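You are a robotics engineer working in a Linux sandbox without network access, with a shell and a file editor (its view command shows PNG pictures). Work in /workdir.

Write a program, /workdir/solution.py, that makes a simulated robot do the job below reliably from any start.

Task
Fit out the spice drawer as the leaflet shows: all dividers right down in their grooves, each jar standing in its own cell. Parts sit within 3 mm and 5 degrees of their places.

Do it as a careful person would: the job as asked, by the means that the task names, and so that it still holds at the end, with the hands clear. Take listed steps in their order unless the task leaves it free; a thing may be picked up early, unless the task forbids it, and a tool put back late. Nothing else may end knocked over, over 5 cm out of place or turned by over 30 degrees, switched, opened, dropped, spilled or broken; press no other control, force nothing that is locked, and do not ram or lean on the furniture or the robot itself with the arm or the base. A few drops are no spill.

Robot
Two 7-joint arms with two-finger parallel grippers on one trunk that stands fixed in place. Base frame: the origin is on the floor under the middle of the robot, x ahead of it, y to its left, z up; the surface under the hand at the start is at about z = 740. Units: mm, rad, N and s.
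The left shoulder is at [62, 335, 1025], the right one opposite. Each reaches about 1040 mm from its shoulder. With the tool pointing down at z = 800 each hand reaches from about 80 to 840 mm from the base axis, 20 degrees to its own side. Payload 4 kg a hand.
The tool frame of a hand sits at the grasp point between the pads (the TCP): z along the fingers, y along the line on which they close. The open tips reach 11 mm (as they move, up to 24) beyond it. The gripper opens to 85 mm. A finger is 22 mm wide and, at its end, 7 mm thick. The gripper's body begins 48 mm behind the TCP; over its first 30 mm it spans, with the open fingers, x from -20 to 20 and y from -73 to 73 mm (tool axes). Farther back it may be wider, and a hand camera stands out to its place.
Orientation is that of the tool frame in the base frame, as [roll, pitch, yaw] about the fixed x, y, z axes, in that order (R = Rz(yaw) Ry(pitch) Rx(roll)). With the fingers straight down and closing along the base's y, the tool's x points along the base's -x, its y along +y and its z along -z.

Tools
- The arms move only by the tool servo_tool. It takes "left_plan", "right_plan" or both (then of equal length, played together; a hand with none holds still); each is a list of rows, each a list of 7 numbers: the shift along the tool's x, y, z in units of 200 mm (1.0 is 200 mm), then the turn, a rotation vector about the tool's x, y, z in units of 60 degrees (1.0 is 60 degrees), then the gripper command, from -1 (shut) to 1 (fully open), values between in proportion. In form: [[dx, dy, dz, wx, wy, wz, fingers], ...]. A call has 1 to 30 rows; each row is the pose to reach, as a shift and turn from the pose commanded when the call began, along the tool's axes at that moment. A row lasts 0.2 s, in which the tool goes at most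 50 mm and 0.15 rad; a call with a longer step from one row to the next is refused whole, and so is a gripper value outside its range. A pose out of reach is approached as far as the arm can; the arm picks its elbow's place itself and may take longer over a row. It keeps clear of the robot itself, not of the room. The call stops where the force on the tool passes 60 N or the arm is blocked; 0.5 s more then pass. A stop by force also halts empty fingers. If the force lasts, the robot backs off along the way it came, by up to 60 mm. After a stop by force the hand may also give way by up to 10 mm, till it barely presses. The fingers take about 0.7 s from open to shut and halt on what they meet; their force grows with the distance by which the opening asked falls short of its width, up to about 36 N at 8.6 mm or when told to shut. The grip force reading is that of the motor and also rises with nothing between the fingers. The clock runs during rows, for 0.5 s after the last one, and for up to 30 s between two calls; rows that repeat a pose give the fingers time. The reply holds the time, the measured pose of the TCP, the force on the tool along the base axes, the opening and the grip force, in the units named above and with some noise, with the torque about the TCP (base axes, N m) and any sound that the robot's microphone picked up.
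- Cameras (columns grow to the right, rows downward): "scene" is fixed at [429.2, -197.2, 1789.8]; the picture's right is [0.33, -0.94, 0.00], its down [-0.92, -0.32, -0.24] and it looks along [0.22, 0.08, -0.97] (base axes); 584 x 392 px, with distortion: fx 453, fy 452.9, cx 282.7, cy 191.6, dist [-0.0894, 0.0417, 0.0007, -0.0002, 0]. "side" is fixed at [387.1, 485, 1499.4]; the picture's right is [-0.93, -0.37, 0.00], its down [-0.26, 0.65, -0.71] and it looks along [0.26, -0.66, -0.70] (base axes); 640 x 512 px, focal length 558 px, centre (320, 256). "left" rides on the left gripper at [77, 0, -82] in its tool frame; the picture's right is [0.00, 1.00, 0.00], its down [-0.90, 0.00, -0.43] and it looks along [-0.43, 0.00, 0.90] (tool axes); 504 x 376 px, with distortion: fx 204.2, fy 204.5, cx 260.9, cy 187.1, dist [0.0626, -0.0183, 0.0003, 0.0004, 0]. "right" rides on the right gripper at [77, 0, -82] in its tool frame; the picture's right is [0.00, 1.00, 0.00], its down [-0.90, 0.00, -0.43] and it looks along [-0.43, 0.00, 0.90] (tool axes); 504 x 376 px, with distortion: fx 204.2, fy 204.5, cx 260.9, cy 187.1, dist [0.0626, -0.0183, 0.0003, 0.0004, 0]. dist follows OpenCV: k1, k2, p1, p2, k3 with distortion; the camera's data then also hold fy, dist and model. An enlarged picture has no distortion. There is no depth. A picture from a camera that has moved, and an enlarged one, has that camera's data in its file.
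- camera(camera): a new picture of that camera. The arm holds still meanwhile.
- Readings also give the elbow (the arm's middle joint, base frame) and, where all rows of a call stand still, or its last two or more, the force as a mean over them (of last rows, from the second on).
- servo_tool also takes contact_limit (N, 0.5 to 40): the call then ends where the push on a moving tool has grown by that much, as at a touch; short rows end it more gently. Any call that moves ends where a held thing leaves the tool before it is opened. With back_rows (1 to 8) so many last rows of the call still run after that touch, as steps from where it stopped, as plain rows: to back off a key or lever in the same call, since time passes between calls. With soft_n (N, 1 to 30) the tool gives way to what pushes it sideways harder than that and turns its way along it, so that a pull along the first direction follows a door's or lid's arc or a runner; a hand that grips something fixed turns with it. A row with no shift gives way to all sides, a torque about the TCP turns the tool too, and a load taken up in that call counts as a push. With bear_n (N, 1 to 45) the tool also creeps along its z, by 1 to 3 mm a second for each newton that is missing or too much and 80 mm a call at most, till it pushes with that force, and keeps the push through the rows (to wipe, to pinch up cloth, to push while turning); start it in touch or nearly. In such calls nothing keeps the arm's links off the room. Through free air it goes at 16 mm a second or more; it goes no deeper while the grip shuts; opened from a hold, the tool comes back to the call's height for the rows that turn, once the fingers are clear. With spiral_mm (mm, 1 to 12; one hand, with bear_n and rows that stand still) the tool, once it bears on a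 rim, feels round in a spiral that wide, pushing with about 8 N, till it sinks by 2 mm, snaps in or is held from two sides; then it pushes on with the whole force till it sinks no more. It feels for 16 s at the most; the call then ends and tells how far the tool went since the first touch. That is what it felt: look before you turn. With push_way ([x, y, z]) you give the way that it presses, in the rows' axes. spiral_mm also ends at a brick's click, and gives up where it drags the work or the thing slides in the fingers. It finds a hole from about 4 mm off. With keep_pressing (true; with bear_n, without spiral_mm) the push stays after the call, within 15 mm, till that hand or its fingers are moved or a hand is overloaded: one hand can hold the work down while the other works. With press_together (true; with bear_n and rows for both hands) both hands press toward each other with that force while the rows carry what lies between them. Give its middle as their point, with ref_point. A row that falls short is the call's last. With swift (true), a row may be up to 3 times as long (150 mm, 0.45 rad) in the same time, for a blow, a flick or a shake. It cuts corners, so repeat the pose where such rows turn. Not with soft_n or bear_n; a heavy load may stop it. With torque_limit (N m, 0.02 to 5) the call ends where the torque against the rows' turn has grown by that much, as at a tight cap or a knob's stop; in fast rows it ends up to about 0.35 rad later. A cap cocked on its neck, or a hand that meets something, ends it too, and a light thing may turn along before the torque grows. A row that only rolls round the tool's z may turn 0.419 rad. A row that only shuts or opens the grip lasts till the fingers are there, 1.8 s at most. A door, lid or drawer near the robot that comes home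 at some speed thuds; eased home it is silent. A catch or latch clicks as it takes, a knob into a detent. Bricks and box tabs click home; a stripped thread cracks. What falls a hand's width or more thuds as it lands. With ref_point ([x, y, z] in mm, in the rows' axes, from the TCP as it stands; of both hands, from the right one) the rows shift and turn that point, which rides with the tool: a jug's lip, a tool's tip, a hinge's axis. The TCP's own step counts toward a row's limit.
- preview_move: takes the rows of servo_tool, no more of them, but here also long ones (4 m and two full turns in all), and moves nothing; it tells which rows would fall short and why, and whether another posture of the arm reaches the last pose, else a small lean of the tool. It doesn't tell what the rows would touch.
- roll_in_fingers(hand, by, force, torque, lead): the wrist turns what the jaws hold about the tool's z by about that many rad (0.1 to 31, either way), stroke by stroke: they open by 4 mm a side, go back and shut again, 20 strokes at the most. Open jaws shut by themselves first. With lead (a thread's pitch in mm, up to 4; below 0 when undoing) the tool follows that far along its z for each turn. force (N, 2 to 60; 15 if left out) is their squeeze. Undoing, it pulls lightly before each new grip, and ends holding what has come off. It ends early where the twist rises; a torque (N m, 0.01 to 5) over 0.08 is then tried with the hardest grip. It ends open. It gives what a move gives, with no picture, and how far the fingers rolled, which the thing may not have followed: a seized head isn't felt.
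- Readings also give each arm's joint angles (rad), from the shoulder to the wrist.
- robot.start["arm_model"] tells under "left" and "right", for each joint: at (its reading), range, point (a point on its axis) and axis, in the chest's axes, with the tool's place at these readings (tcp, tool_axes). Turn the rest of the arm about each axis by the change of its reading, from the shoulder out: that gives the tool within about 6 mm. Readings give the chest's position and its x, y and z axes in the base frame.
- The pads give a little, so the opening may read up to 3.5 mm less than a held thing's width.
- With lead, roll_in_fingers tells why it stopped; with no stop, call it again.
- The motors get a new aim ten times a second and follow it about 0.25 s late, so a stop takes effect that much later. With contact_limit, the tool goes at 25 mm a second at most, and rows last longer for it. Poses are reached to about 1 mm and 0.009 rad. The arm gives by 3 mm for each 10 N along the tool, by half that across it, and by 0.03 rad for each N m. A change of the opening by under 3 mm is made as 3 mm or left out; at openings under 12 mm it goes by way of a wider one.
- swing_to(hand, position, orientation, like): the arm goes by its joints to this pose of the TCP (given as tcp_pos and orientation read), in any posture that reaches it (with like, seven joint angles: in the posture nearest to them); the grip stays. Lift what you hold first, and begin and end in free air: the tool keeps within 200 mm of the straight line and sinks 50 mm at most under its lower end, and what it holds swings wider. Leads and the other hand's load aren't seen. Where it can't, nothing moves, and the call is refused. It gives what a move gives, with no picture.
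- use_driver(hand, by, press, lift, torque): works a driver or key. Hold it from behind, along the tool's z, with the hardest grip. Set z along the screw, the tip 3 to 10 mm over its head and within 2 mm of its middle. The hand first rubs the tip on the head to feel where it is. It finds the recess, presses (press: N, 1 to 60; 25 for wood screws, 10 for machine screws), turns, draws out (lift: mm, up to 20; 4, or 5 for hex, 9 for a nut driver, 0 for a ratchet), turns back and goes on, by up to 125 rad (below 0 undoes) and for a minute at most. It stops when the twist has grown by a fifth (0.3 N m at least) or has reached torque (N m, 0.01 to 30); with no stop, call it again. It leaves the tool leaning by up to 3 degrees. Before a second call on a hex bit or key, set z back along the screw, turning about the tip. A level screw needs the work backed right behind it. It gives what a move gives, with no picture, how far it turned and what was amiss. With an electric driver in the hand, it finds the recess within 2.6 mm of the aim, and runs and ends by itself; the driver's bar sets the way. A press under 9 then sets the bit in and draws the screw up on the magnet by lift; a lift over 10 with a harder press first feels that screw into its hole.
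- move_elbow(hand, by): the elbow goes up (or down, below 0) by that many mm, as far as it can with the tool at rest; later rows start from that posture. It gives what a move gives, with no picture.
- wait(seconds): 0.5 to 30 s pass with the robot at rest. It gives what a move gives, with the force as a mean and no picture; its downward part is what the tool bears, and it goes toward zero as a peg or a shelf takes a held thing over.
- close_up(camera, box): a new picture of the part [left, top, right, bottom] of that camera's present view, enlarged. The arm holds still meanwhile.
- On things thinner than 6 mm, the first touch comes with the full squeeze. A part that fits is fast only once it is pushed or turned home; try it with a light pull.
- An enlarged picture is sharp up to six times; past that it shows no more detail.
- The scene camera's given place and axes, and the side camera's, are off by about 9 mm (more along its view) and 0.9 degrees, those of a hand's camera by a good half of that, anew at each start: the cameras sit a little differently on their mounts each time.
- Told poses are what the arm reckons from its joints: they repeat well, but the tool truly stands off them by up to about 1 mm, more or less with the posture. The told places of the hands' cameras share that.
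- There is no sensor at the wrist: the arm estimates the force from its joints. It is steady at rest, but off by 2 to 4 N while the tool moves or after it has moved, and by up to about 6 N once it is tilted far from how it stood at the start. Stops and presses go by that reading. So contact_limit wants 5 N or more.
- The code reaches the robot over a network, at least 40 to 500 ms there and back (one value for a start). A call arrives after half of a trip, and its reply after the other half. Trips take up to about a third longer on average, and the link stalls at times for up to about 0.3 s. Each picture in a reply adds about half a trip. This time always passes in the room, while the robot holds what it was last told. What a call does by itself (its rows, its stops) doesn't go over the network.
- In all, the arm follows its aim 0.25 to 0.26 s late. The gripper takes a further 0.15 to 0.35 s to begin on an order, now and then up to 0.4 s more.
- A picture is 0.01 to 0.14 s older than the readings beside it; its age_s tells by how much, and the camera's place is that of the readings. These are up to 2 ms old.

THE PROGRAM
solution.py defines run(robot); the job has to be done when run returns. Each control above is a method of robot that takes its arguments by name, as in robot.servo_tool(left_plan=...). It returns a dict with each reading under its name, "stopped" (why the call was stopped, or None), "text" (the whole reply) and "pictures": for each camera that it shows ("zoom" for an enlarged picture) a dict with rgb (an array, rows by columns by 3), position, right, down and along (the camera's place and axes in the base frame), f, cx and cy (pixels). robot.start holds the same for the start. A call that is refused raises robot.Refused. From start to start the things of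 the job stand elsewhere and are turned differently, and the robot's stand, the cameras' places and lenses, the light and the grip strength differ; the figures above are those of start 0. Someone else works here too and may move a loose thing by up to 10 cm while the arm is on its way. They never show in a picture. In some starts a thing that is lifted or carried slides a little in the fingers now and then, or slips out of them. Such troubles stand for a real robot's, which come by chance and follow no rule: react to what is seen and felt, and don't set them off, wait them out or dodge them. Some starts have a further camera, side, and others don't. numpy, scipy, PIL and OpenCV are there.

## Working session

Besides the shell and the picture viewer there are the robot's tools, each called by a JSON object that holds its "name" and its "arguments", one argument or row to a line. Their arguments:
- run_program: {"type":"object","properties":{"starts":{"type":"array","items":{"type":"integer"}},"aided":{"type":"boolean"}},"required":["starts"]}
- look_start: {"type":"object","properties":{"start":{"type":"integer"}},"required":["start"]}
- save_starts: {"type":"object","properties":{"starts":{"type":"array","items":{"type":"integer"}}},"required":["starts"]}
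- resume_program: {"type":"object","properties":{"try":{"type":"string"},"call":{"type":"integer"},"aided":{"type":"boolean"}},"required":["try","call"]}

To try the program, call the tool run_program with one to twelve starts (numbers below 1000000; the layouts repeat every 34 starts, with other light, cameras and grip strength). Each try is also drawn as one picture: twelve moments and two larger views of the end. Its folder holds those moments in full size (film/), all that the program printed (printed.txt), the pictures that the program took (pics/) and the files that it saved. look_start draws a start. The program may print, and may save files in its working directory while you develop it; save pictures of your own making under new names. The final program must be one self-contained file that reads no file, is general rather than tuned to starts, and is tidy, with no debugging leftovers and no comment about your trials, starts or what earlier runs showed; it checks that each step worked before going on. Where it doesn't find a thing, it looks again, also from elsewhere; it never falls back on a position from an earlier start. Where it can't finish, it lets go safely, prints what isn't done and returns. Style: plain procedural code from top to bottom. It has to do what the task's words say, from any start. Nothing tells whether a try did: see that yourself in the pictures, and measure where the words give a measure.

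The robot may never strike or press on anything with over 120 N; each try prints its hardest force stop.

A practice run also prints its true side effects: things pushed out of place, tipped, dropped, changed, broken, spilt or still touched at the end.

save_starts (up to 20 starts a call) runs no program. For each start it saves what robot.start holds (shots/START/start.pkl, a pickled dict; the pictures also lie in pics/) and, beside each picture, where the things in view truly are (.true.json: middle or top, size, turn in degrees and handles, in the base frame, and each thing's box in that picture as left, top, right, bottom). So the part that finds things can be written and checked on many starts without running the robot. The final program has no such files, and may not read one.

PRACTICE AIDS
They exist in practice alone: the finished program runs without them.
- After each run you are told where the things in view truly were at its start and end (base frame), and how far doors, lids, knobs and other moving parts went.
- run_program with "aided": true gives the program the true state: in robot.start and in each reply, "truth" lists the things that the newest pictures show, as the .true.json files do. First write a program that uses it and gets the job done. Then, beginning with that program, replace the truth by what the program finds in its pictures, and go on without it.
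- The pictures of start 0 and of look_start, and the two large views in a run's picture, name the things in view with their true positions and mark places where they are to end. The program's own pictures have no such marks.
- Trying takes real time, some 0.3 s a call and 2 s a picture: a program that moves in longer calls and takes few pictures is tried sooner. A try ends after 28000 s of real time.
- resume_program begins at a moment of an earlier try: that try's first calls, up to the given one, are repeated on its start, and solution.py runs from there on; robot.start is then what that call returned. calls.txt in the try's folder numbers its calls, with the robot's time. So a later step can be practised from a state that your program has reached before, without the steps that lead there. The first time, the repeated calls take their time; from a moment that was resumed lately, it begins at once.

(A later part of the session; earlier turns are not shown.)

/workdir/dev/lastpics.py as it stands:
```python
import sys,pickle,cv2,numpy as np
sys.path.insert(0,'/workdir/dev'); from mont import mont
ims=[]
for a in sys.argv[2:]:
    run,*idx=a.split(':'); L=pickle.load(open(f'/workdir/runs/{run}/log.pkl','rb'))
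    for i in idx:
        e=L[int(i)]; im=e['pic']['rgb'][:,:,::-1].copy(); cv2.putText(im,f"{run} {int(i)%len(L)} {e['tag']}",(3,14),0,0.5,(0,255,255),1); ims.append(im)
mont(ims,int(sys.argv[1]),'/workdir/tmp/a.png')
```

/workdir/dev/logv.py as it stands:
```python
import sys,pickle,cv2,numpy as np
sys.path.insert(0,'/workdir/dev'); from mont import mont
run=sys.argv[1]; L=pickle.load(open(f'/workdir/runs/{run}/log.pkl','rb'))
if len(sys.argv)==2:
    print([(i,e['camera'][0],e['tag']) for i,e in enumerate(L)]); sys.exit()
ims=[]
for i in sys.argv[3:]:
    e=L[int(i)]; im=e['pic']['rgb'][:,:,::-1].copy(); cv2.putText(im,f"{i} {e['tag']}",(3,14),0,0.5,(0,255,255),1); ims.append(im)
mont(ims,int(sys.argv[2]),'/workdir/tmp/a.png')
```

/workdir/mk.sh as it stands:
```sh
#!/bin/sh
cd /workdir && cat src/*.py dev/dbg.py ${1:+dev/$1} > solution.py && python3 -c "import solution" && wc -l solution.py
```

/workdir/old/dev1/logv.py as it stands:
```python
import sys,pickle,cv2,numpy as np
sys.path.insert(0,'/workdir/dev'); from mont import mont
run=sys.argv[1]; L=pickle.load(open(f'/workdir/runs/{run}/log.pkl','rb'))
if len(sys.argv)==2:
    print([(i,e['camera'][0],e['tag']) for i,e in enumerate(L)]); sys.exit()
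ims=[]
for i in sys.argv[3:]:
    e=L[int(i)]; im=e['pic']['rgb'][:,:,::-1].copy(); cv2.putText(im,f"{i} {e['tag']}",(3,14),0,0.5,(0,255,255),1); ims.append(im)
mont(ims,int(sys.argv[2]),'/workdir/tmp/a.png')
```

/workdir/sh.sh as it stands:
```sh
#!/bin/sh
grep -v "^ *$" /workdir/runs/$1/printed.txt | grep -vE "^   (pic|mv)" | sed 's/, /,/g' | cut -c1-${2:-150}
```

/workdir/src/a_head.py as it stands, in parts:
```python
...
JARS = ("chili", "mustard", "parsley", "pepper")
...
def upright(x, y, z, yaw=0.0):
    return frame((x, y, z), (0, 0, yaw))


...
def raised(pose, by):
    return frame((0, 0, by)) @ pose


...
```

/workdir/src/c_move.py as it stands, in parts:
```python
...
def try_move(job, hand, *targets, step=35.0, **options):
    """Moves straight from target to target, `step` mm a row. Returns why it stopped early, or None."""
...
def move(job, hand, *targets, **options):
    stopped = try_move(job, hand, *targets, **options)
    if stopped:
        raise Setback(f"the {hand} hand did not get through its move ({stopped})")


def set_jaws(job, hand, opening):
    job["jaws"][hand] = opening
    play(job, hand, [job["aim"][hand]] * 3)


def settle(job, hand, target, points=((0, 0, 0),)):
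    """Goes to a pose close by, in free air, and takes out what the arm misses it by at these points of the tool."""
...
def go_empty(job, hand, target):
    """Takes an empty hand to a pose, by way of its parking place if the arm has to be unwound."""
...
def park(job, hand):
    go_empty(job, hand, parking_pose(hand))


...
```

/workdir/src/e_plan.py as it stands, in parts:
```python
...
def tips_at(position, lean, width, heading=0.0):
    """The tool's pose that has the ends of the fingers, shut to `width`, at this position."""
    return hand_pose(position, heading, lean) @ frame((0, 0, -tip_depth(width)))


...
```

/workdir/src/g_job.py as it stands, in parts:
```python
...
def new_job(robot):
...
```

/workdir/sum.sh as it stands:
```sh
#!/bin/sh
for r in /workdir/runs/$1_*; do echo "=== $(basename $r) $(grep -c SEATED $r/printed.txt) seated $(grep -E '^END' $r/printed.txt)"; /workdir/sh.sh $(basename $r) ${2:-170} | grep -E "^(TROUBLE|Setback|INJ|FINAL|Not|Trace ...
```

```bash
cd /workdir && ./sum.sh 018
```

```text
=== 018_start10 11 seated END 667.0
FINAL OK 11 l0.0 l0.4 l0.3 s0.4 s0.3 s0.3 s0.6 c1.7 m1.4 p2.0 p0.8
=== 018_start15 7 seated END 1288.8
Setback: the right hand did not get through its move (stopped in row 19 (right hand): the held thing left the tool; the commanded pose is now the measured one).
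TROUBLE 202.3 held long
Setback: the drawer is not where it was.
TROUBLE 767.4 held chili
Setback: the drawer is not where it was.
TROUBLE 865.6 held chili
Setback: the drawer is not where it was.
TROUBLE 961.3 held chili
Setback: the drawer is not where it was.
TROUBLE 1047.7 held chili
Setback: the drawer is not where it was.
TROUBLE 1140.8 held chili
Setback: the drawer is not where it was.
TROUBLE 1234.1 held chili
Not done: chili jar,mustard jar,parsley jar,pepper jar
FINAL BAD 11 l0.0 l0.0 l0.0 s0.0 s0.0 s0.0 s0.0 c233.3 m307.8 p382.0 p478.3
=== 018_start31 11 seated END 763.3
Setback: the right hand did not get through its move (stopped in row 12 (right hand): the held thing left the tool; the commanded pose is now the measured one).
TROUBLE 412.4 held short
FINAL OK 11 l0.4 l0.3 l0.3 s0.6 s0.7 s0.6 s0.8 c0.9 m1.4 p2.0 p2.2
=== 018_start32 11 seated END 833.9
Setback: the short part is not where it was.
TROUBLE 482.0 pick short
FINAL OK 11 l0.6 l0.4 l0.4 s1.1 s0.6 s1.1 s1.1 c0.6 m0.6 p1.1 p1.7
=== 018_start33 11 seated END 1347.7
Setback: the drawer does not slide to where it should.
TROUBLE 260.5 slide
Setback: the drawer is not where it was.
TROUBLE 749.0 held chili
Setback: the drawer is not where it was.
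TROUBLE 831.2 held chili
Setback: the drawer is not where it was.
TROUBLE 912.2 held chili
== chili left cost 157.06 tips [3.0,-2.0,-64.0] hlc [73.0,1.0,-33.0] MEET [626.0,-71.0,947.0,-66.0,38.0,-0.0] [647.0,-120.0,967.0,-34.0,-26.0,26.0]
FINAL OK 11 l0.5 l0.3 l0.5 s0.5 s0.3 s0.7 s1.3 c1.5 m1.4 p2.0 p2.0
=== 018_start45 11 seated END 598.8
FINAL OK 11 l0.6 l0.5 l0.6 s0.8 s0.5 s0.4 s0.9 c1.3 m1.0 p1.9 p1.1
=== 018_start53 11 seated END 723.6
FINAL OK 11 l1.0 l0.0 l0.0 s1.0 s0.0 s1.0 s1.0 c1.4 m0.0 p1.4 p0.0
=== 018_start56 7 seated END 1566.7
Setback: the right hand did not get through its move (stopped in row 6 (right hand): the held thing left the tool; the commanded pose is now the measured one).
TROUBLE 319.2 held short
Setback: the fingers have missed the part.
TROUBLE 546.5 pick short
Setback: the drawer is not where it was.
TROUBLE 704.1 held chili
Setback: the left hand did not get through its move (stopped in row 5 (left hand): the held thing left the tool; the commanded pose is now the measured one).
TROUBLE 781.5 held chili
Setback: no chili part can be taken to its place.
TROUBLE 980.3 slide
Setback: no chili part can be taken to its place.
TROUBLE 1175.0 slide
Setback: no chili part can be taken to its place.
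TROUBLE 1352.6 slide
Setback: no chili part can be taken to its place.
TROUBLE 1562.8 slide
Not done: chili jar,mustard jar,parsley jar,pepper jar
FINAL BAD 11 l0.1 l0.1 l0.2 s0.4 s0.5 s0.5 s1.0 c355.8/t90 m305.3 p378.9 p479.4
```

```bash
cd /workdir && grep -n -A32 "== chili" runs/018_start15/printed.txt | head -50 | cut -c1-200 | sed 's/, /,/g'; python3 dev/logv.py 018_start15 | tr -d "'" | grep -o "([0-9]*, ., held chili)" | tr '\n' ' ';  python3 dev/logv.py 018_start33 | tr -d "'" | grep -o "([0-9]*, ., held chili)" | tr '\n' ' '; python3 dev/logv.py 018_start56 | tr -d "'" | grep -o "([0-9]*, ., held chili)" | tr '\n' ' '
```

```text
477:== chili left cost 30.88 tips [6.0,0.0,-31.0] hlc [3.0,20.0,-0.0]
478-   mv r 726.7 [465.6,-455.4,1105.4] hlc [58,49,1] err [0.7,-1.0,-1.7] [5,1,5] F [-0.5,0.8,1.5] w 85.3 q [-0.2,0.5,1.0,1.6,-1.0,1.9,2.3]   
479-   mv l 730.8 [801.2,232.0,942.6] hlc [3,20,0] err [2.2,-1.5,-0.3] [-8,1,0] F [0.7,0.7,1.6] w 85.3 q [0.1,0.9,-0.2,0.8,0.3,1.1,-0.3]   
480-   pic 104 left pick chili
481-  close chili [801.2,232.9,844.4,-0.0,0.2,2.7] 0.86 true [-1.1,0.2,-0.4] tilt 0
482-   mv l 733.7 [801.2,232.1,942.7] hlc [3,20,0] err [2.2,-1.4,-0.2] [-8,1,0] F [0.6,0.7,1.5] w 55.1 q [0.1,0.9,-0.2,0.8,0.3,1.1,-0.3]   
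483-   mv l 735.9 [801.6,231.6,888.7] hlc [3,20,0] err [2.3,-1.2,-0.3] [-8,1,0] F [1.0,-1.4,1.8] w 55.1 q [0.1,1.0,-0.2,0.9,0.3,1.0,-0.3]   
484-   mv l 737.1 [799.9,232.6,889.5] hlc [3,20,0] err [0.6,-0.2,0.5] [3,3,3] F [1.0,0.1,0.7] w 55.1 q [0.1,1.0,-0.2,0.9,0.3,1.0,-0.3]   
485-   pic 105 left pick chili
486-  close chili [800.4,232.4,843.6,-0.0,0.1,2.7] 0.87 true [-0.3,0.7,0.4] tilt 0
487-   mv l 741.0 [799.1,232.3,833.4] hlc [3,20,0] err [0.6,0.0,0.1] [5,2,3] F [1.4,0.9,1.0] w 55.1 q [0.1,1.0,-0.2,1.0,0.3,0.8,-0.4] 10  
488-   mv l 743.1 [798.4,232.0,833.4] hlc [2,20,0] err [-0.1,-0.3,0.1] [5,2,5] F [2.4,0.1,0.9] w 44.1 q [0.1,1.0,-0.2,1.0,0.3,0.8,-0.4]   
489-   mv l 744.6 [799.0,232.0,858.9] hlc [2,20,0] err [0.5,-0.3,0.6] [5,2,5] F [1.4,0.6,-1.2] w 44.1 q [0.1,1.0,-0.2,1.0,0.3,0.9,-0.4]   
490-   mv l 749.1 [758.6,3.6,963.5] hlc [-14,20,0] err [-0.0,0.1,0.3] [5,0,-4] F [1.9,0.1,-1.7] w 44.1 q [0.4,1.0,-0.2,0.6,0.3,1.2,-0.3]   
491-   pic 106 left held chili
492-  drawer 0.99 vs last [-0.2,-0.7,-1.3,0.3,0.5,-0.2] vs true [-0.6,0.5,-1.8,0.3,0.5,-0.3]
493-   pic 107 right held chili
494-  drawer 0.93 vs last [-0.5,0.7,2.6,0.0,-0.2,0.0] vs true [-0.5,0.9,0.8,0.0,-0.2,-0.3]
495-  held chili change [-1.3,-0.9,-1.3,0.4,-0.5,0.0] 0.82 0.82 true [0.4,0.3,1.6] tilt 0
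496-   mv l 753.4 [759.4,4.0,915.5] hlc [-14,20,0] err [0.1,0.7,-0.8] [3,3,2] F [-0.3,1.4,0.6] w 44.1 q [0.4,1.0,-0.2,0.7,0.3,1.1,-0.3]   
497-   mv l 754.6 [759.3,2.4,916.1] hlc [-14,19,-1] err [0.0,-0.9,-0.2] [-4,-5,-2] F [1.5,0.5,-0.5] w 44.1 q [0.4,1.0,-0.2,0.7,0.3,1.1,-0.3]   
498-   mv l 755.9 [759.7,3.6,917.4] hlc [-14,20,0] err [0.4,0.3,1.1] [1,3,2] F [1.5,0.4,-0.8] w 44.1 q [0.4,1.0,-0.3,0.7,0.3,1.1,-0.3]   
499-   pic 108 left held chili
500-  drawer 0.68 vs last [-0.2,0.7,0.0,0.2,0.0,-0.1] vs true [-0.2,0.8,-1.8,0.2,0.0,-0.5]
501-   pic 109 right held chili
502-  drawer 0.91 vs last [-0.1,0.3,2.7,0.0,-0.2,0.2] vs true [-0.2,0.8,1.0,0.0,-0.2,-0.3]
503-  held chili change [-0.1,0.3,0.2,-0.1,-0.0,0.0] 0.85 0.86 true [-0.4,0.1,1.5] tilt 0
504-   mv l 761.6 [759.4,3.8,915.4] hlc [-14,20,0] err [-0.5,0.8,-0.7] [2,2,-1] F [0.8,0.3,-0.4] w 44.1 q [0.4,1.0,-0.3,0.7,0.3,1.1,-0.3]   
505-   mv l 762.8 [759.8,2.0,915.5] hlc [-14,20,0] err [-0.1,-1.0,-0.6] [2,2,-1] F [1.3,0.0,-0.1] w 44.1 q [0.4,1.0,-0.3,0.7,0.3,1.1,-0.3]   
506-   mv l 764.1 [760.2,3.6,916.6] hlc [-15,19,-1] err [0.3,0.6,0.5] [-9,-3,4] F [0.8,1.6,-0.8] w 44.1 q [0.4,1.0,-0.3,0.7,0.3,1.1,-0.3]   
507-   mv l 767.4 [760.3,3.5,889.3] hlc [-15,19,-1] err [0.4,0.5,0.2] [-9,-3,4] F [1.5,2.2,1.1] w 44.1 q [0.4,1.1,-0.3,0.7,0.3,1.1,-0.3] 20  
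508-   pic 110 left held chili
509-  drawer 0.42 vs last [-2.1,0.0,2.1,0.2,0.9,-0.4] vs true [-2.3,0.6,0.3,0.2,0.9,-0.8]
--
537:== chili left cost 30.91 tips [6.0,0.0,-31.0] hlc [-2.0,20.0,0.0]
538-   mv r 830.2 [464.1,-456.0,1105.8] hlc [58,49,1] err [-0.5,-1.7,-1.2] [5,5,6] F [0.1,-2.0,1.6] w 85.3 q [-0.2,0.4,0.9,1.6,-1.0,1.8,2.3]   
539-   mv l 833.0 [799.7,234.2,942.2] hlc [-2,20,0] err [-0.1,-0.3,-0.8] [-3,1,1] F [1.6,-0.7,0.9] w 85.3 q [0.4,1.0,0.8,0.8,-0.7,1.2,0.2]   
540-   pic 116 left pick chili
541-  close chili [801.9,233.8,844.2,0.1,0.4,-1.7] 0.86 true [-0.6,0.1,-0.2] tilt 0
542-   mv l 836.0 [799.5,234.1,942.4] hlc [-2,20,0] err [-0.3,-0.4,-0.6] [-2,2,0] F [0.9,-0.5,0.8] w 55.1 q [0.4,1.0,0.8,0.8,-0.7,1.2,0.2]   
543-   mv l 838.9 [800.0,233.4,889.1] hlc [-2,20,0] err [0.1,-0.4,0.2] [-2,2,0] F [-1.2,0.3,1.9] w 55.1 q [0.4,1.0,0.8,0.9,-0.7,1.0,0.2]   
544-   pic 117 left pick chili
545-  close chili [801.7,233.4,843.6,0.1,0.2,-1.7] 0.89 true [-0.6,0.4,0.4] tilt 0
546-   mv l 842.9 [799.9,233.2,832.8] hlc [-2,20,0] err [0.1,-0.3,-0.4] [-2,-1,-1] F [1.2,0.1,1.3] w 55.1 q [0.4,1.1,0.7,1.0,-0.7,0.9,0.3] 10  
547-   mv l 844.9 [799.8,232.2,833.9] hlc [-2,20,0] err [-0.0,-1.3,0.7] [-1,-1,1] F [1.4,0.9,0.5] w 43.5 q [0.4,1.1,0.7,1.0,-0.7,0.9,0.3]   
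548-   mv l 846.5 [800.2,232.6,858.7] hlc [-2,20,0] err [0.4,-0.9,0.5] [-1,-1,-1] F [0.1,-0.5,-0.9] w 43.5 q [0.4,1.0,0.8,1.0,-0.7,1.0,0.3]   
549-   mv l 850.3 [758.6,3.3,963.7] hlc [-14,20,0] err [-0.1,-0.2,-0.0] [1,-2,-1] F [0.6,-0.9,0.2] w 43.5 q [0.7,1.0,0.8,0.6,-0.6,1.3,-0.0]   
550-   pic 118 left held chili
551-  drawer 0.99 vs last [-0.4,-0.4,-1.4,0.3,0.5,-0.2] vs true [-0.9,0.7,-2.0,0.3,0.5,-0.3]
552-   pic 119 right held chili
(106, l, held chili) (107, r, held chili) (108, l, held chili) (109, r, held chili) (110, l, held chili) (118, l, held chili) (119, r, held chili) (120, l, held chili) (121, r, held chili) (122, l, held chili) (130, l, held chili) (131, r, held chili) (132, l, held chili) (133, r, held chili) (134, l, held chili) (142, l, held chili) (143, r, held chili) (144, l, held chili) (152, l, held chili) (153, r, held chili) (154, l, held chili) (155, r, held chili) (156, l, held chili) (164, l, held chili) (165, r, held chili) (166, l, held chili) (167, r, held chili) (168, l, held chili) (169, r, held chili) (170, r, held chili) (107, l, held chili) (115, l, held chili) (123, l, held chili) (143, r, held chili) (144, l, held chili) (145, r, held chili) (146, l, held chili) (147, r, held chili) (148, l, held chili) (111, l, held chili) (112, r, held chili) (113, l, held chili) 
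```

```bash
cd /workdir && python3 dev/lastpics.py 3 018_start15:106:108:110 018_start33:107:144 018_start56:111:113 018_start15:107:109
```

```text
(no output)
```

View /workdir/tmp/a.png

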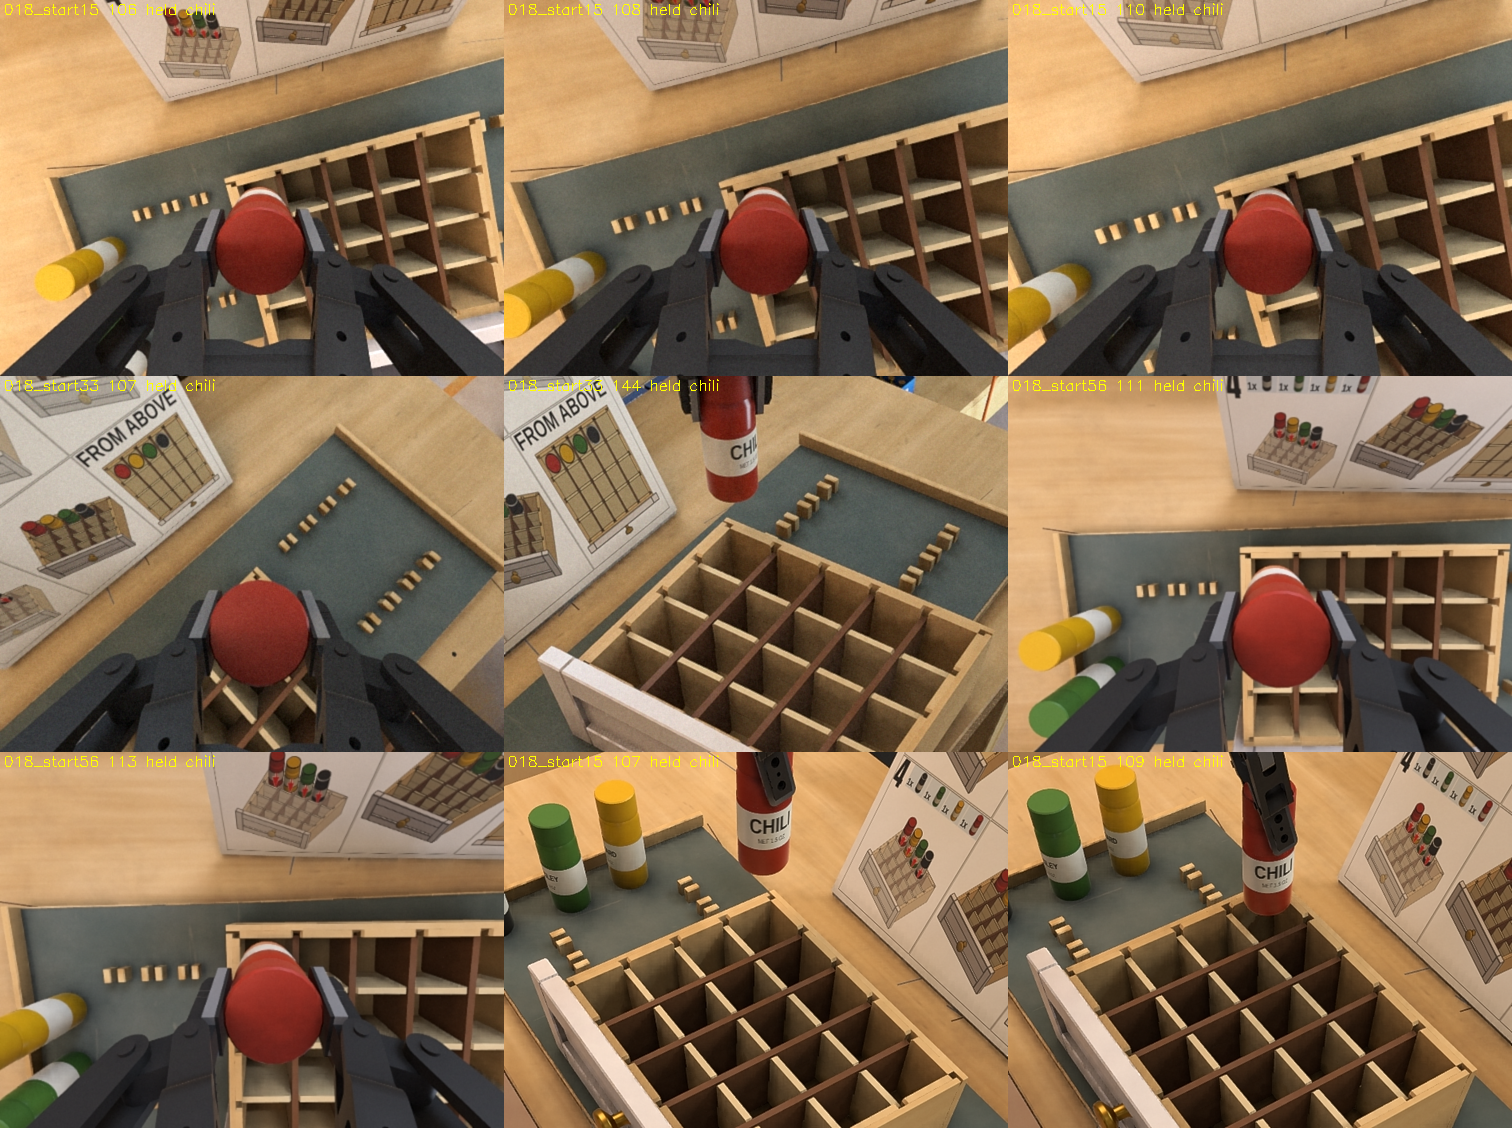

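```bash
cd /workdir && f() { grep -n -B$3 -A$4 "TROUBLE $2" runs/018_start$1/printed.txt | sed 's/, /,/g; s/ q \[[^]]*\]//' | cut -c1-190; echo; }; f 56 781.5 9 10; f 56 546.5 14 3; f 32 482.0 8 1; ./sh.sh 018_start56 | grep -A8 "TROUBLE 781.5" | tail -3; ./sh.sh 018_start56 | grep -E "chili" | tail -12
```

```text
559-   mv l 773.0 [711.2,225.7,889.7] hlc [0,19,0] err [0.9,0.0,0.5] [4,2,1] F [2.0,1.4,-0.4] w 54.8   
560-   pic 120 left pick chili
561-  close chili [711.7,225.7,843.7,-0.0,0.6,-0.1] 0.91 true [-0.3,-0.7,0.3] tilt 0
562-   mv l 776.1 [711.1,226.0,833.5] hlc [0,19,0] err [1.4,0.3,0.1] [3,0,1] F [1.2,0.3,-0.9] w 54.8 10  
563-   mv l 778.8 [710.5,225.9,834.7] hlc [0,20,0] err [0.8,0.2,1.3] [3,3,1] F [0.9,0.9,-0.4] w 43.9   
564-   mv l 780.0 [710.6,225.7,859.4] hlc [0,20,0] err [0.9,-0.0,1.0] [1,3,1] F [0.2,0.5,-2.7] w 43.9   
565-   mv l 781.5 [710.6,223.6,964.8] hlc [0,20,0] err [10.1,244.0,1.3] [6,-2,-12] F [2.3,-0.1,-1.0] w 37.2  stopped in row 5 (left hand): the held thing left the tool; the comman 
566-   !CHANGED chili jar [757.0,138.0,776.0] yaw 157.0 tilt 89 [750.0,802.0] from [713.0,225.0,799.0]
567-Setback: the left hand did not get through its move (stopped in row 5 (left hand): the held thing left the tool; the commanded pose is now the measured one).
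568:TROUBLE 781.5 held chili
569-   mv l 782.4 [710.7,223.6,964.9] hlc [0,20,0] err [0.1,0.0,-0.4] [-2,0,0] F [2.1,-0.3,-0.9] w 37.6   
570-   !CHANGED chili jar [992.0,90.0,762.0] yaw 168.0 tilt 90 [735.0,789.0] from [757.0,138.0,776.0]
571-   mv l 784.0 [710.7,223.5,964.9] hlc [0,20,0] err [0.1,-0.1,-0.4] [-2,0,0] F [2.1,-0.3,-1.0] w 46.4   
572-   !CHANGED chili jar [1040.0,79.0,762.0] yaw -7.0 tilt 90 [734.0,790.0] from [992.0,90.0,762.0]
573-   mv l 785.5 [710.3,223.4,1020.6] hlc [0,20,0] err [-0.3,-0.1,0.3] [-2,0,0] F [2.0,0.1,-2.5] w 46.4   
574-   mv l 790.3 [399.8,620.0,1049.8] hlc [17,6,0] err [-0.2,0.0,-0.2] [-3,3,-2] F [2.7,-0.2,-2.3] w 85.2   
575-   mv r 794.9 [398.0,-620.4,1047.4] hlc [-17,6,0] err [-2.0,-0.4,-2.6] [2,0,-2] F [1.2,0.0,-0.9] w 85.2   
576-   pic 121 scene find
577-  drawer 0.99 vs last [-6.9,7.5,8.8,-0.0,0.0,0.7] vs true [-7.0,7.6,7.3,-0.0,0.0,0.9]
578-   mv l 801.4 [563.3,-120.8,965.9] hlc [0,23,0] err [-0.5,-0.3,0.1] [-1,-2,-2] F [1.6,0.2,-2.0] w 85.2   

406-SEATED short 522.2 true [-1.0,0.1,1.3] tilt 0
407-== short left cost 48.49 tips [21.0,-0.0,-24.0] hlc [-87.0,27.0,-4.0]
408-   mv r 527.5 [395.0,-470.3,1106.4] hlc [56,49,0] err [2.1,-1.5,0.1] [5,2,1] F [0.2,0.4,-0.7] w 85.2   
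409-   mv l 532.4 [400.0,620.1,1049.9] hlc [17,6,0] err [0.0,0.1,-0.1] [-2,0,0] F [0.2,-0.9,-2.1] w 85.2 swing  
410-   mv l 537.5 [444.5,30.4,919.0] hlc [-88,27,-4] err [-0.6,-0.3,-0.5] [-3,-5,2] F [1.1,-1.1,-1.6] w 85.2   
411-   pic 89 left pick short
412-  close short [437.9,1.7,812.3,0.9,4.5,90.6] 0.85 true [-49.1,-182.4,18.8] tilt 0
413-   mv l 539.7 [444.5,30.8,918.9] hlc [-88,27,-4] err [-0.6,0.1,-0.6] [-3,-3,2] F [1.2,-1.1,-1.7] w 17.2   
414-   mv l 541.6 [440.7,33.4,862.5] hlc [-87,27,-4] err [-0.1,0.1,-1.5] [0,-2,-3] F [1.6,0.0,0.6] w 17.2   
415-   pic 90 left pick short
416-  close short [438.6,1.7,811.1,1.0,4.5,90.7] 0.67 true [-49.5,-181.6,20.0] tilt 0
417-   mv l 544.7 [437.9,33.4,806.8] hlc [-87,27,-4] err [-0.1,0.1,-1.1] [-1,-1,-1] F [0.1,-1.8,-0.2] w 17.2 10  
418-   mv l 546.5 [437.8,33.5,806.9] hlc [-87,27,-4] err [-0.2,0.2,-1.0] [-1,-1,-1] F [0.3,-1.6,-0.1] w 0.0   
419-Setback: the fingers have missed the part.
420:TROUBLE 546.5 pick short
421-   mv l 547.4 [437.9,33.5,806.9] hlc [-87,27,-4] err [0.1,0.0,-0.5] [0,0,0] F [0.2,-1.9,-0.1] w 0.0   
422-   mv l 549.1 [437.9,33.5,806.9] hlc [-87,27,-4] err [0.1,0.0,-0.5] [0,0,0] F [0.2,-1.5,-0.1] w 10.0   
423-   mv l 550.5 [441.1,33.2,861.7] hlc [-88,27,-4] err [-0.1,-0.3,-0.6] [-1,-2,2] F [2.0,0.8,-1.5] w 10.0   

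355-SEATED short 465.9 true [-0.9,0.8,0.1] tilt 0
356-== short left cost 42.55 tips [33.0,0.0,-24.0] hlc [1.0,25.0,-2.0]
357-   mv r 472.3 [404.8,-423.9,1106.6] hlc [57,49,1] err [-0.6,0.2,-0.9] [2,2,9] F [-1.3,0.6,2.6] w 84.7   
358-   mv l 477.4 [400.1,619.8,1049.3] hlc [17,6,0] err [0.1,-0.2,-0.7] [0,-1,1] F [-0.5,-2.5,0.8] w 85.2 swing  
359-   mv l 482.0 [579.8,130.9,917.6] hlc [1,25,-2] err [0.5,0.2,0.8] [3,4,-3] F [-0.9,-0.8,1.2] w 85.2   
360-   pic 77 left pick short
361-  close short [555.1,125.8,808.4,-1.5,0.2,-0.0] 0.1 true [67.0,-121.3,10.6] tilt 0
362-Setback: the short part is not where it was.
363:TROUBLE 482.0 pick short
364-   mv l 487.1 [399.9,620.6,1050.7] hlc [17,6,0] err [-0.1,0.6,0.7] [-2,0,2] F [-1.5,-2.4,-0.2] w 85.2   

  found parsley [560.7,224.4,842.4,-0.3,0.5,4.0] 0.88 true [0.7,-0.3,1.6] tilt 0
  found pepper [466.1,237.9,842.2,-0.1,0.2,-0.6] 0.88 true [1.1,-0.8,1.8] tilt 0
  drawer 0.99 vs last [0.3,-0.6,-0.5,-0.0,0.0,-0.0] vs true [-1.3,-0.3,-1.7,-0.0,0.0,-0.0]
     not chili [838.7,19.6,883.0,70.0,77.4,-60.6] 0.49 true [127.3,205.1,24.8] tilt 90
     not chili [836.6,53.2,888.7,-77.8,9.5,143.4] 0.41 true [6.3,-81.9,-181.6] tilt 90
     not chili [847.4,33.2,962.9,-3.8,38.5,-14.7] 0.4 true [255.1,114.2,7.0] tilt 90
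missing ['chili']
Setback: no chili part can be taken to its place.
  misfit chili [-0.03,0.27,0.75,0.05,0.03,-0.0] 0.06
     not chili [831.0,197.8,891.5,-69.0,63.8,76.4] 0.37 true [113.6,-198.8,-103.8] tilt 90
     not chili [835.0,155.3,899.4,-53.2,74.2,50.8] 0.36 true [150.7,-209.8,45.6] tilt 90
     not chili [838.9,110.6,884.0,68.1,76.3,-63.7] 0.34 true [113.8,199.2,106.0] tilt 90
missing ['chili']
Setback: no chili part can be taken to its place.
Not done: chili jar,mustard jar,parsley jar,pepper jar
```

```bash
cd /workdir && awk '/^missing/{p=1} /TROUBLE 260/{exit} p' runs/018_start33/printed.txt | grep -v "   pic" | sed 's/, /,/g; s/ q \[[^]]*\]//' | cut -c1-170 | head -70
```

```text
missing []
   mv r 156.9 [629.1,-89.2,960.7] hlc [0,23,0] err [1.1,-0.9,-1.6] [-7,1,2] F [-0.7,0.9,-0.4] w 85.2   
  drawer 0.99 vs last [-0.1,0.3,1.1,0.1,-0.1,-0.0] vs true [-0.3,2.8,0.1,0.1,-0.1,-0.2]
   mv r 159.8 [579.5,-103.5,873.2] hlc [7,0,0] err [1.8,-1.7,-1.5] [-6,2,2] F [-1.6,0.2,-0.1] w 85.2   
   mv r 162.0 [579.4,-103.5,873.4] hlc [7,0,0] err [1.7,-1.7,-1.3] [-6,4,2] F [-1.6,0.2,-0.4] w 52.3   
   mv r 164.5 [579.6,-103.1,833.5] hlc [7,0,0] err [1.9,-1.3,-1.2] [-6,4,2] F [0.5,0.6,0.4] w 52.3 10  
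   mv r 168.4 [516.9,-104.7,835.3] hlc [6,1,0] err [7.1,-1.9,0.6] [-4,16,14] F [6.7,-0.2,3.0] w 52.3 30  
   !CHANGED spice drawer [635.0,-74.0,800.0] yaw -175.0 tilt 0 [754.0,846.0] from [688.0,-66.0,800.0]
   mv r 169.6 [523.9,-105.2,834.0] hlc [6,1,0] err [2.0,-1.1,-1.3] [-5,1,5] F [-0.9,-0.2,-1.3] w 52.3   
   mv r 171.5 [523.8,-105.4,893.8] hlc [6,1,0] err [1.9,-1.3,-1.5] [-5,3,3] F [0.0,1.6,0.0] w 52.3   
   mv r 174.2 [576.4,-93.0,962.2] hlc [0,23,0] err [2.0,-1.1,-1.2] [-6,3,5] F [-1.2,1.4,-0.7] w 85.2   
  drawer 0.99 vs last [1.4,4.5,-0.2,0.1,-0.0,-2.5] vs true [-0.5,2.6,-0.0,0.1,-0.0,-0.7]
  drawer 0.99 vs last [0.0,0.1,0.1,0.0,-0.0,0.0] vs true [-0.5,2.7,0.0,0.0,-0.0,-0.7]
   mv r 181.8 [632.5,-11.3,865.8] hlc [94,0,0] err [2.6,-1.6,-0.1] [-6,-3,3] F [-1.4,0.1,-0.9] w 85.2   
   mv r 183.3 [632.1,-10.8,864.3] hlc [94,0,0] err [2.2,-1.1,-1.6] [-4,-3,5] F [-1.3,0.2,0.0] w 85.2   
   mv r 185.9 [632.5,-11.3,824.0] hlc [94,0,0] err [2.6,-1.6,-1.9] [-4,-3,5] F [-0.1,1.7,0.1] w 85.2 10  
   mv r 187.7 [631.3,-1.0,824.0] hlc [94,-1,0] err [5.2,-7.7,-1.9] [-4,-9,2] F [0.1,-7.7,0.2] w 85.2 30  
   mv r 188.8 [634.2,-7.1,821.8] hlc [94,-1,0] err [2.5,-1.1,-2.2] [-2,-5,5] F [0.2,0.8,-1.1] w 85.2   
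   mv r 190.7 [634.1,-7.6,882.5] hlc [94,-1,0] err [2.4,-1.6,-1.5] [-2,-5,7] F [-1.5,0.9,-0.3] w 85.2   
   mv r 196.2 [579.3,-94.2,962.0] hlc [0,23,0] err [1.5,-0.3,-1.3] [-2,3,2] F [-0.3,0.6,0.0] w 85.2   
  drawer 0.98 vs last [4.3,1.9,-0.0,0.1,-0.0,-0.1] vs true [-0.6,2.3,-0.0,0.1,-0.0,-0.8]
  drawer 0.98 vs last [0.0,0.1,-0.1,0.1,-0.0,0.0] vs true [-0.6,2.3,-0.1,0.1,-0.0,-0.8]
   mv r 203.3 [632.3,-10.3,863.8] hlc [94,0,0] err [2.1,-1.0,-2.1] [-2,-3,3] F [-1.9,0.3,-1.4] w 85.2   
   mv r 204.8 [632.6,-10.5,864.5] hlc [94,0,0] err [2.4,-1.2,-1.4] [-2,-2,5] F [-1.8,0.5,-1.2] w 85.2   
   mv r 207.3 [632.5,-10.8,824.3] hlc [94,0,0] err [2.3,-1.5,-1.6] [-2,-3,3] F [-0.6,0.0,-0.3] w 85.2 10  
   mv r 209.0 [631.7,-1.1,824.3] hlc [94,-1,0] err [5.1,-7.8,-1.6] [-4,-9,2] F [0.8,-7.1,0.7] w 85.2 30  
   mv r 210.2 [634.8,-7.4,822.5] hlc [94,-1,0] err [2.7,-1.3,-1.8] [0,-7,5] F [-1.2,0.7,-0.2] w 85.2   
   mv r 212.2 [633.9,-7.1,882.8] hlc [94,-1,0] err [1.8,-1.0,-1.5] [-2,-7,5] F [-1.1,0.2,-1.5] w 85.2   
   mv r 217.7 [579.9,-95.5,961.5] hlc [0,23,0] err [1.7,-1.3,-1.7] [0,5,3] F [-1.3,2.9,-1.0] w 85.2   
  drawer 0.98 vs last [4.8,1.5,0.1,0.0,-0.1,0.0] vs true [-0.6,2.2,-0.0,0.0,-0.1,-0.8]
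  drawer 0.98 vs last [0.1,0.0,0.1,0.0,-0.0,0.0] vs true [-0.6,2.1,0.1,0.0,-0.0,-0.8]
   mv r 224.8 [632.1,-10.3,863.9] hlc [94,0,0] err [1.9,-1.1,-2.0] [-2,-5,4] F [0.4,0.5,-1.7] w 85.2   
   mv r 226.3 [632.2,-10.4,864.4] hlc [94,0,0] err [2.0,-1.2,-1.5] [-4,-5,4] F [0.4,0.6,-1.3] w 85.2   
   mv r 228.9 [632.0,-10.4,824.4] hlc [94,0,0] err [1.8,-1.2,-1.5] [-2,-5,4] F [-1.3,0.6,0.6] w 85.2 10  
   mv r 230.6 [631.9,-1.0,824.8] hlc [94,-1,0] err [5.3,-7.7,-1.1] [-4,-10,1] F [1.8,-7.8,0.3] w 85.2 30  
   mv r 231.7 [634.0,-7.2,823.6] hlc [94,-1,-1] err [1.7,-1.2,-1.2] [-7,1,2] F [-1.2,0.4,-0.9] w 85.2   
   mv r 233.6 [634.1,-7.9,883.3] hlc [94,-1,-1] err [1.8,-1.9,-1.5] [-7,-2,5] F [-0.6,-0.4,-1.0] w 85.2   
   mv r 239.1 [579.4,-94.8,961.6] hlc [0,23,0] err [1.9,-0.8,-1.7] [1,5,0] F [-0.7,1.1,-1.2] w 85.2   
  drawer 0.97 vs last [4.4,1.9,0.1,0.1,-0.0,-0.0] vs true [-0.2,2.3,0.1,0.1,-0.0,-0.8]
  drawer 0.97 vs last [0.1,0.1,-0.0,0.1,-0.0,0.0] vs true [-0.2,2.3,0.1,0.1,-0.0,-0.8]
   mv r 246.3 [632.1,-11.3,863.8] hlc [94,0,0] err [2.3,-2.0,-2.2] [-2,-1,3] F [-0.4,0.1,-1.8] w 85.2   
   mv r 247.8 [632.1,-10.9,864.7] hlc [94,0,0] err [2.3,-1.6,-1.3] [-2,0,3] F [-0.3,0.1,-1.5] w 85.2   
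   mv r 250.3 [631.8,-10.9,824.0] hlc [94,0,0] err [2.0,-1.6,-2.0] [-2,0,3] F [-1.8,0.6,-0.5] w 85.2 10  
   mv r 252.0 [631.6,-1.1,824.9] hlc [94,0,0] err [5.4,-7.8,-1.1] [-2,-7,0] F [0.9,-6.6,0.3] w 85.2 30  
   mv r 253.1 [634.6,-8.3,822.9] hlc [94,0,0] err [2.6,-2.2,-2.0] [0,2,-2] F [-1.6,-0.5,-0.4] w 85.2   
   mv r 255.0 [634.2,-7.5,883.3] hlc [94,0,0] err [2.2,-1.4,-1.6] [-2,0,0] F [-1.1,-0.2,-2.3] w 85.2   
   mv r 260.5 [579.3,-95.7,962.0] hlc [0,23,0] err [1.3,-0.6,-1.4] [-4,5,0] F [-0.6,0.9,0.3] w 85.2   
  drawer 0.98 vs last [4.8,0.6,-0.3,0.1,-0.1,-0.0] vs true [-0.3,2.1,-0.2,0.1,-0.1,-0.8]
Setback: the drawer does not slide to where it should.
```

```bash
cd /workdir && cat > dev/probe.py <<'EOF'

def run(robot):
    job = new_job(robot)
    globals()["dbg_move"] = lambda *a: None
    hand = "left"
    park(job, "right"); park(job, "left")
    def jars():
        return {t["name"].split()[0]: t for t in robot.camera(camera="scene")["truth"] if "jar" in t["name"]}
    heights = np.roll([25, 60, 90, 130], int(abs(robot.start["left_tcp_pos"][0])) % 4)
    for kind, height in zip(JARS, heights):
        t = jars()[kind]
        if t["tilt"] > 2: continue
        tool = upright(*t["centre"][:2], 844) @ tips_at((5.6, 0, -31), 0.35, 44)
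        go_empty(job, hand, raised(tool, 70)); set_jaws(job, hand, 55); settle(job, hand, raised(tool, 55))
        move(job, hand, tool, step=10); set_jaws(job, hand, 37.5)
        if try_move(job, hand, raised(tool, height)): print("slipped by itself")
        set_jaws(job, hand, 48)
        robot.wait(seconds=3)
        move(job, hand, raised(tool, 140)); park(job, hand)
        u = jars().get(kind)
        print("DROP", height, u and (np.subtract(u["centre"], t["centre"]), u["tilt"]))
    print(" " * 3000)
EOF
./mk.sh probe.py; python3 dev/lastpics.py 3 018_start56:89:90 018_start32:77; ./sh.sh 018_start32 | grep -E "found|not " | head -20;  ./sh.sh 018_start56 | grep -E "found|not " | sed -n 12,34p
```

```text
1682 solution.py
  found long [595.7,207.6,809.1,-0.1,0.2,0.2] 0.85 true [0.4,0.4,0.9] tilt 0
  found long [595.7,164.7,809.0,-0.1,0.2,0.3] 0.8 true [0.4,0.3,1.0] tilt 0
  found long [595.5,121.7,808.9,0.4,0.1,0.3] 0.76 true [1.5,0.1,1.1] tilt 0
  found short [557.0,127.8,808.9,-1.5,0.2,0.2] 0.63 true [41.8,-405.1,-9.4] tilt 0
  found chili [709.6,274.1,842.0,0.1,0.6,-1.0] 0.91 true [-0.2,0.9,2.0] tilt 0
  found mustard [632.5,291.5,842.3,-0.1,0.6,1.9] 0.93 true [0.0,0.5,1.7] tilt 0
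  found parsley [557.7,273.5,842.1,0.2,0.3,1.3] 0.88 true [-0.5,0.4,1.9] tilt 0
  found pepper [481.9,273.1,842.3,-0.1,0.6,0.3] 0.85 true [-0.5,-0.0,1.7] tilt 0
  found short [601.6,-364.4,810.6,-0.1,0.1,0.3] 0.92 true [-1.6,0.5,-0.6] tilt 0
  found short [601.4,-278.2,810.2,0.0,0.2,0.4] 0.92 true [-1.3,0.2,-0.2] tilt 0
  found short [601.4,-321.3,810.4,0.1,0.1,0.3] 0.89 true [-1.3,0.2,-0.4] tilt 0
Setback: the short part is not where it was.
     not short [760.1,13.0,809.1,-0.5,-1.9,90.6] 0.54 true [-7.7,138.5,16.8] tilt 0
  found chili [710.0,274.5,841.3,-0.2,0.6,0.7] 0.87 true [-0.5,0.7,2.7] tilt 0
  found mustard [632.7,291.7,841.7,0.0,0.7,-0.1] 0.92 true [-0.1,0.3,2.3] tilt 0
  found parsley [557.5,274.0,841.2,-0.0,0.5,-0.4] 0.87 true [-0.1,0.1,2.8] tilt 0
  found pepper [481.6,273.6,841.5,-0.2,0.2,1.0] 0.85 true [-0.5,-0.4,2.5] tilt 0
  found short [602.2,-407.5,809.9,-0.1,0.1,0.3] 0.9 true [-1.1,0.5,0.1] tilt 0
Setback: the right hand did not get through its move (stopped in row 6 (right hand): the held thing left the tool; the commanded pose is now the measu
  found short [439.0,-1.0,813.0,0.9,4.6,90.8] 0.66 true [-328.0,-159.2,-6.7] tilt 0
  found chili [713.6,225.0,842.6,0.2,0.9,2.0] 0.83 true [0.1,-0.1,1.4] tilt 0
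  found mustard [637.2,224.4,842.6,-0.1,0.5,-0.7] 0.91 true [0.1,-0.3,1.4] tilt 0
  found parsley [561.1,224.1,842.5,-0.2,0.3,-0.3] 0.9 true [0.1,-0.0,1.5] tilt 0
  found pepper [466.6,237.4,842.3,0.1,0.0,1.9] 0.9 true [0.4,-0.5,1.7] tilt 0
  found short [601.6,-327.3,811.0,0.1,0.2,0.7] 0.9 true [-0.5,-0.7,-1.0] tilt 0
  found short [603.4,-370.4,810.7,0.4,0.1,0.7] 0.9 true [-1.4,-0.8,-0.7] tilt 0
  found short [604.1,-413.3,810.6,0.4,0.0,0.7] 0.9 true [-1.1,-0.9,-0.6] tilt 0
     not short [439.1,-55.7,812.5,-4.3,1.0,-89.1] 0.59 true [-7.4,181.8,20.5] tilt 0
  found chili [713.6,225.1,842.7,-0.0,0.8,2.4] 0.84 true [0.0,-0.1,1.3] tilt 0
  found mustard [637.3,224.4,842.7,-0.1,0.5,0.3] 0.9 true [0.1,-0.4,1.3] tilt 0
  found parsley [561.2,224.3,842.3,-0.3,0.1,1.4] 0.89 true [-0.1,-0.1,1.7] tilt 0
  found pepper [466.8,237.4,842.2,0.1,0.2,2.7] 0.9 true [0.3,-0.5,1.8] tilt 0
  found short [605.1,-456.2,810.3,-0.1,0.3,0.5] 0.91 true [-2.0,-0.8,-0.3] tilt 0
Setback: the drawer is not where it was.
  found chili [711.9,225.7,843.0,-0.0,0.7,-0.1] 0.77 true [-0.4,-0.7,1.0] tilt 0
  found mustard [637.1,224.6,843.0,-0.1,0.4,2.3] 0.89 true [0.2,-0.5,1.0] tilt 0
  found parsley [561.1,224.6,842.6,-0.4,0.0,-1.1] 0.84 true [-0.0,-0.3,1.4] tilt 0
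  found pepper [467.0,237.5,842.7,0.1,0.2,-0.7] 0.89 true [0.2,-0.6,1.3] tilt 0
Setback: the left hand did not get through its move (stopped in row 5 (left hand): the held thing left the tool; the commanded pose is now the measure
  found mustard [636.9,224.7,842.3,0.2,0.8,3.0] 0.9 true [0.7,-0.9,1.7] tilt 0
  found parsley [560.7,224.4,842.4,-0.3,0.5,4.0] 0.88 true [0.7,-0.3,1.6] tilt 0
```

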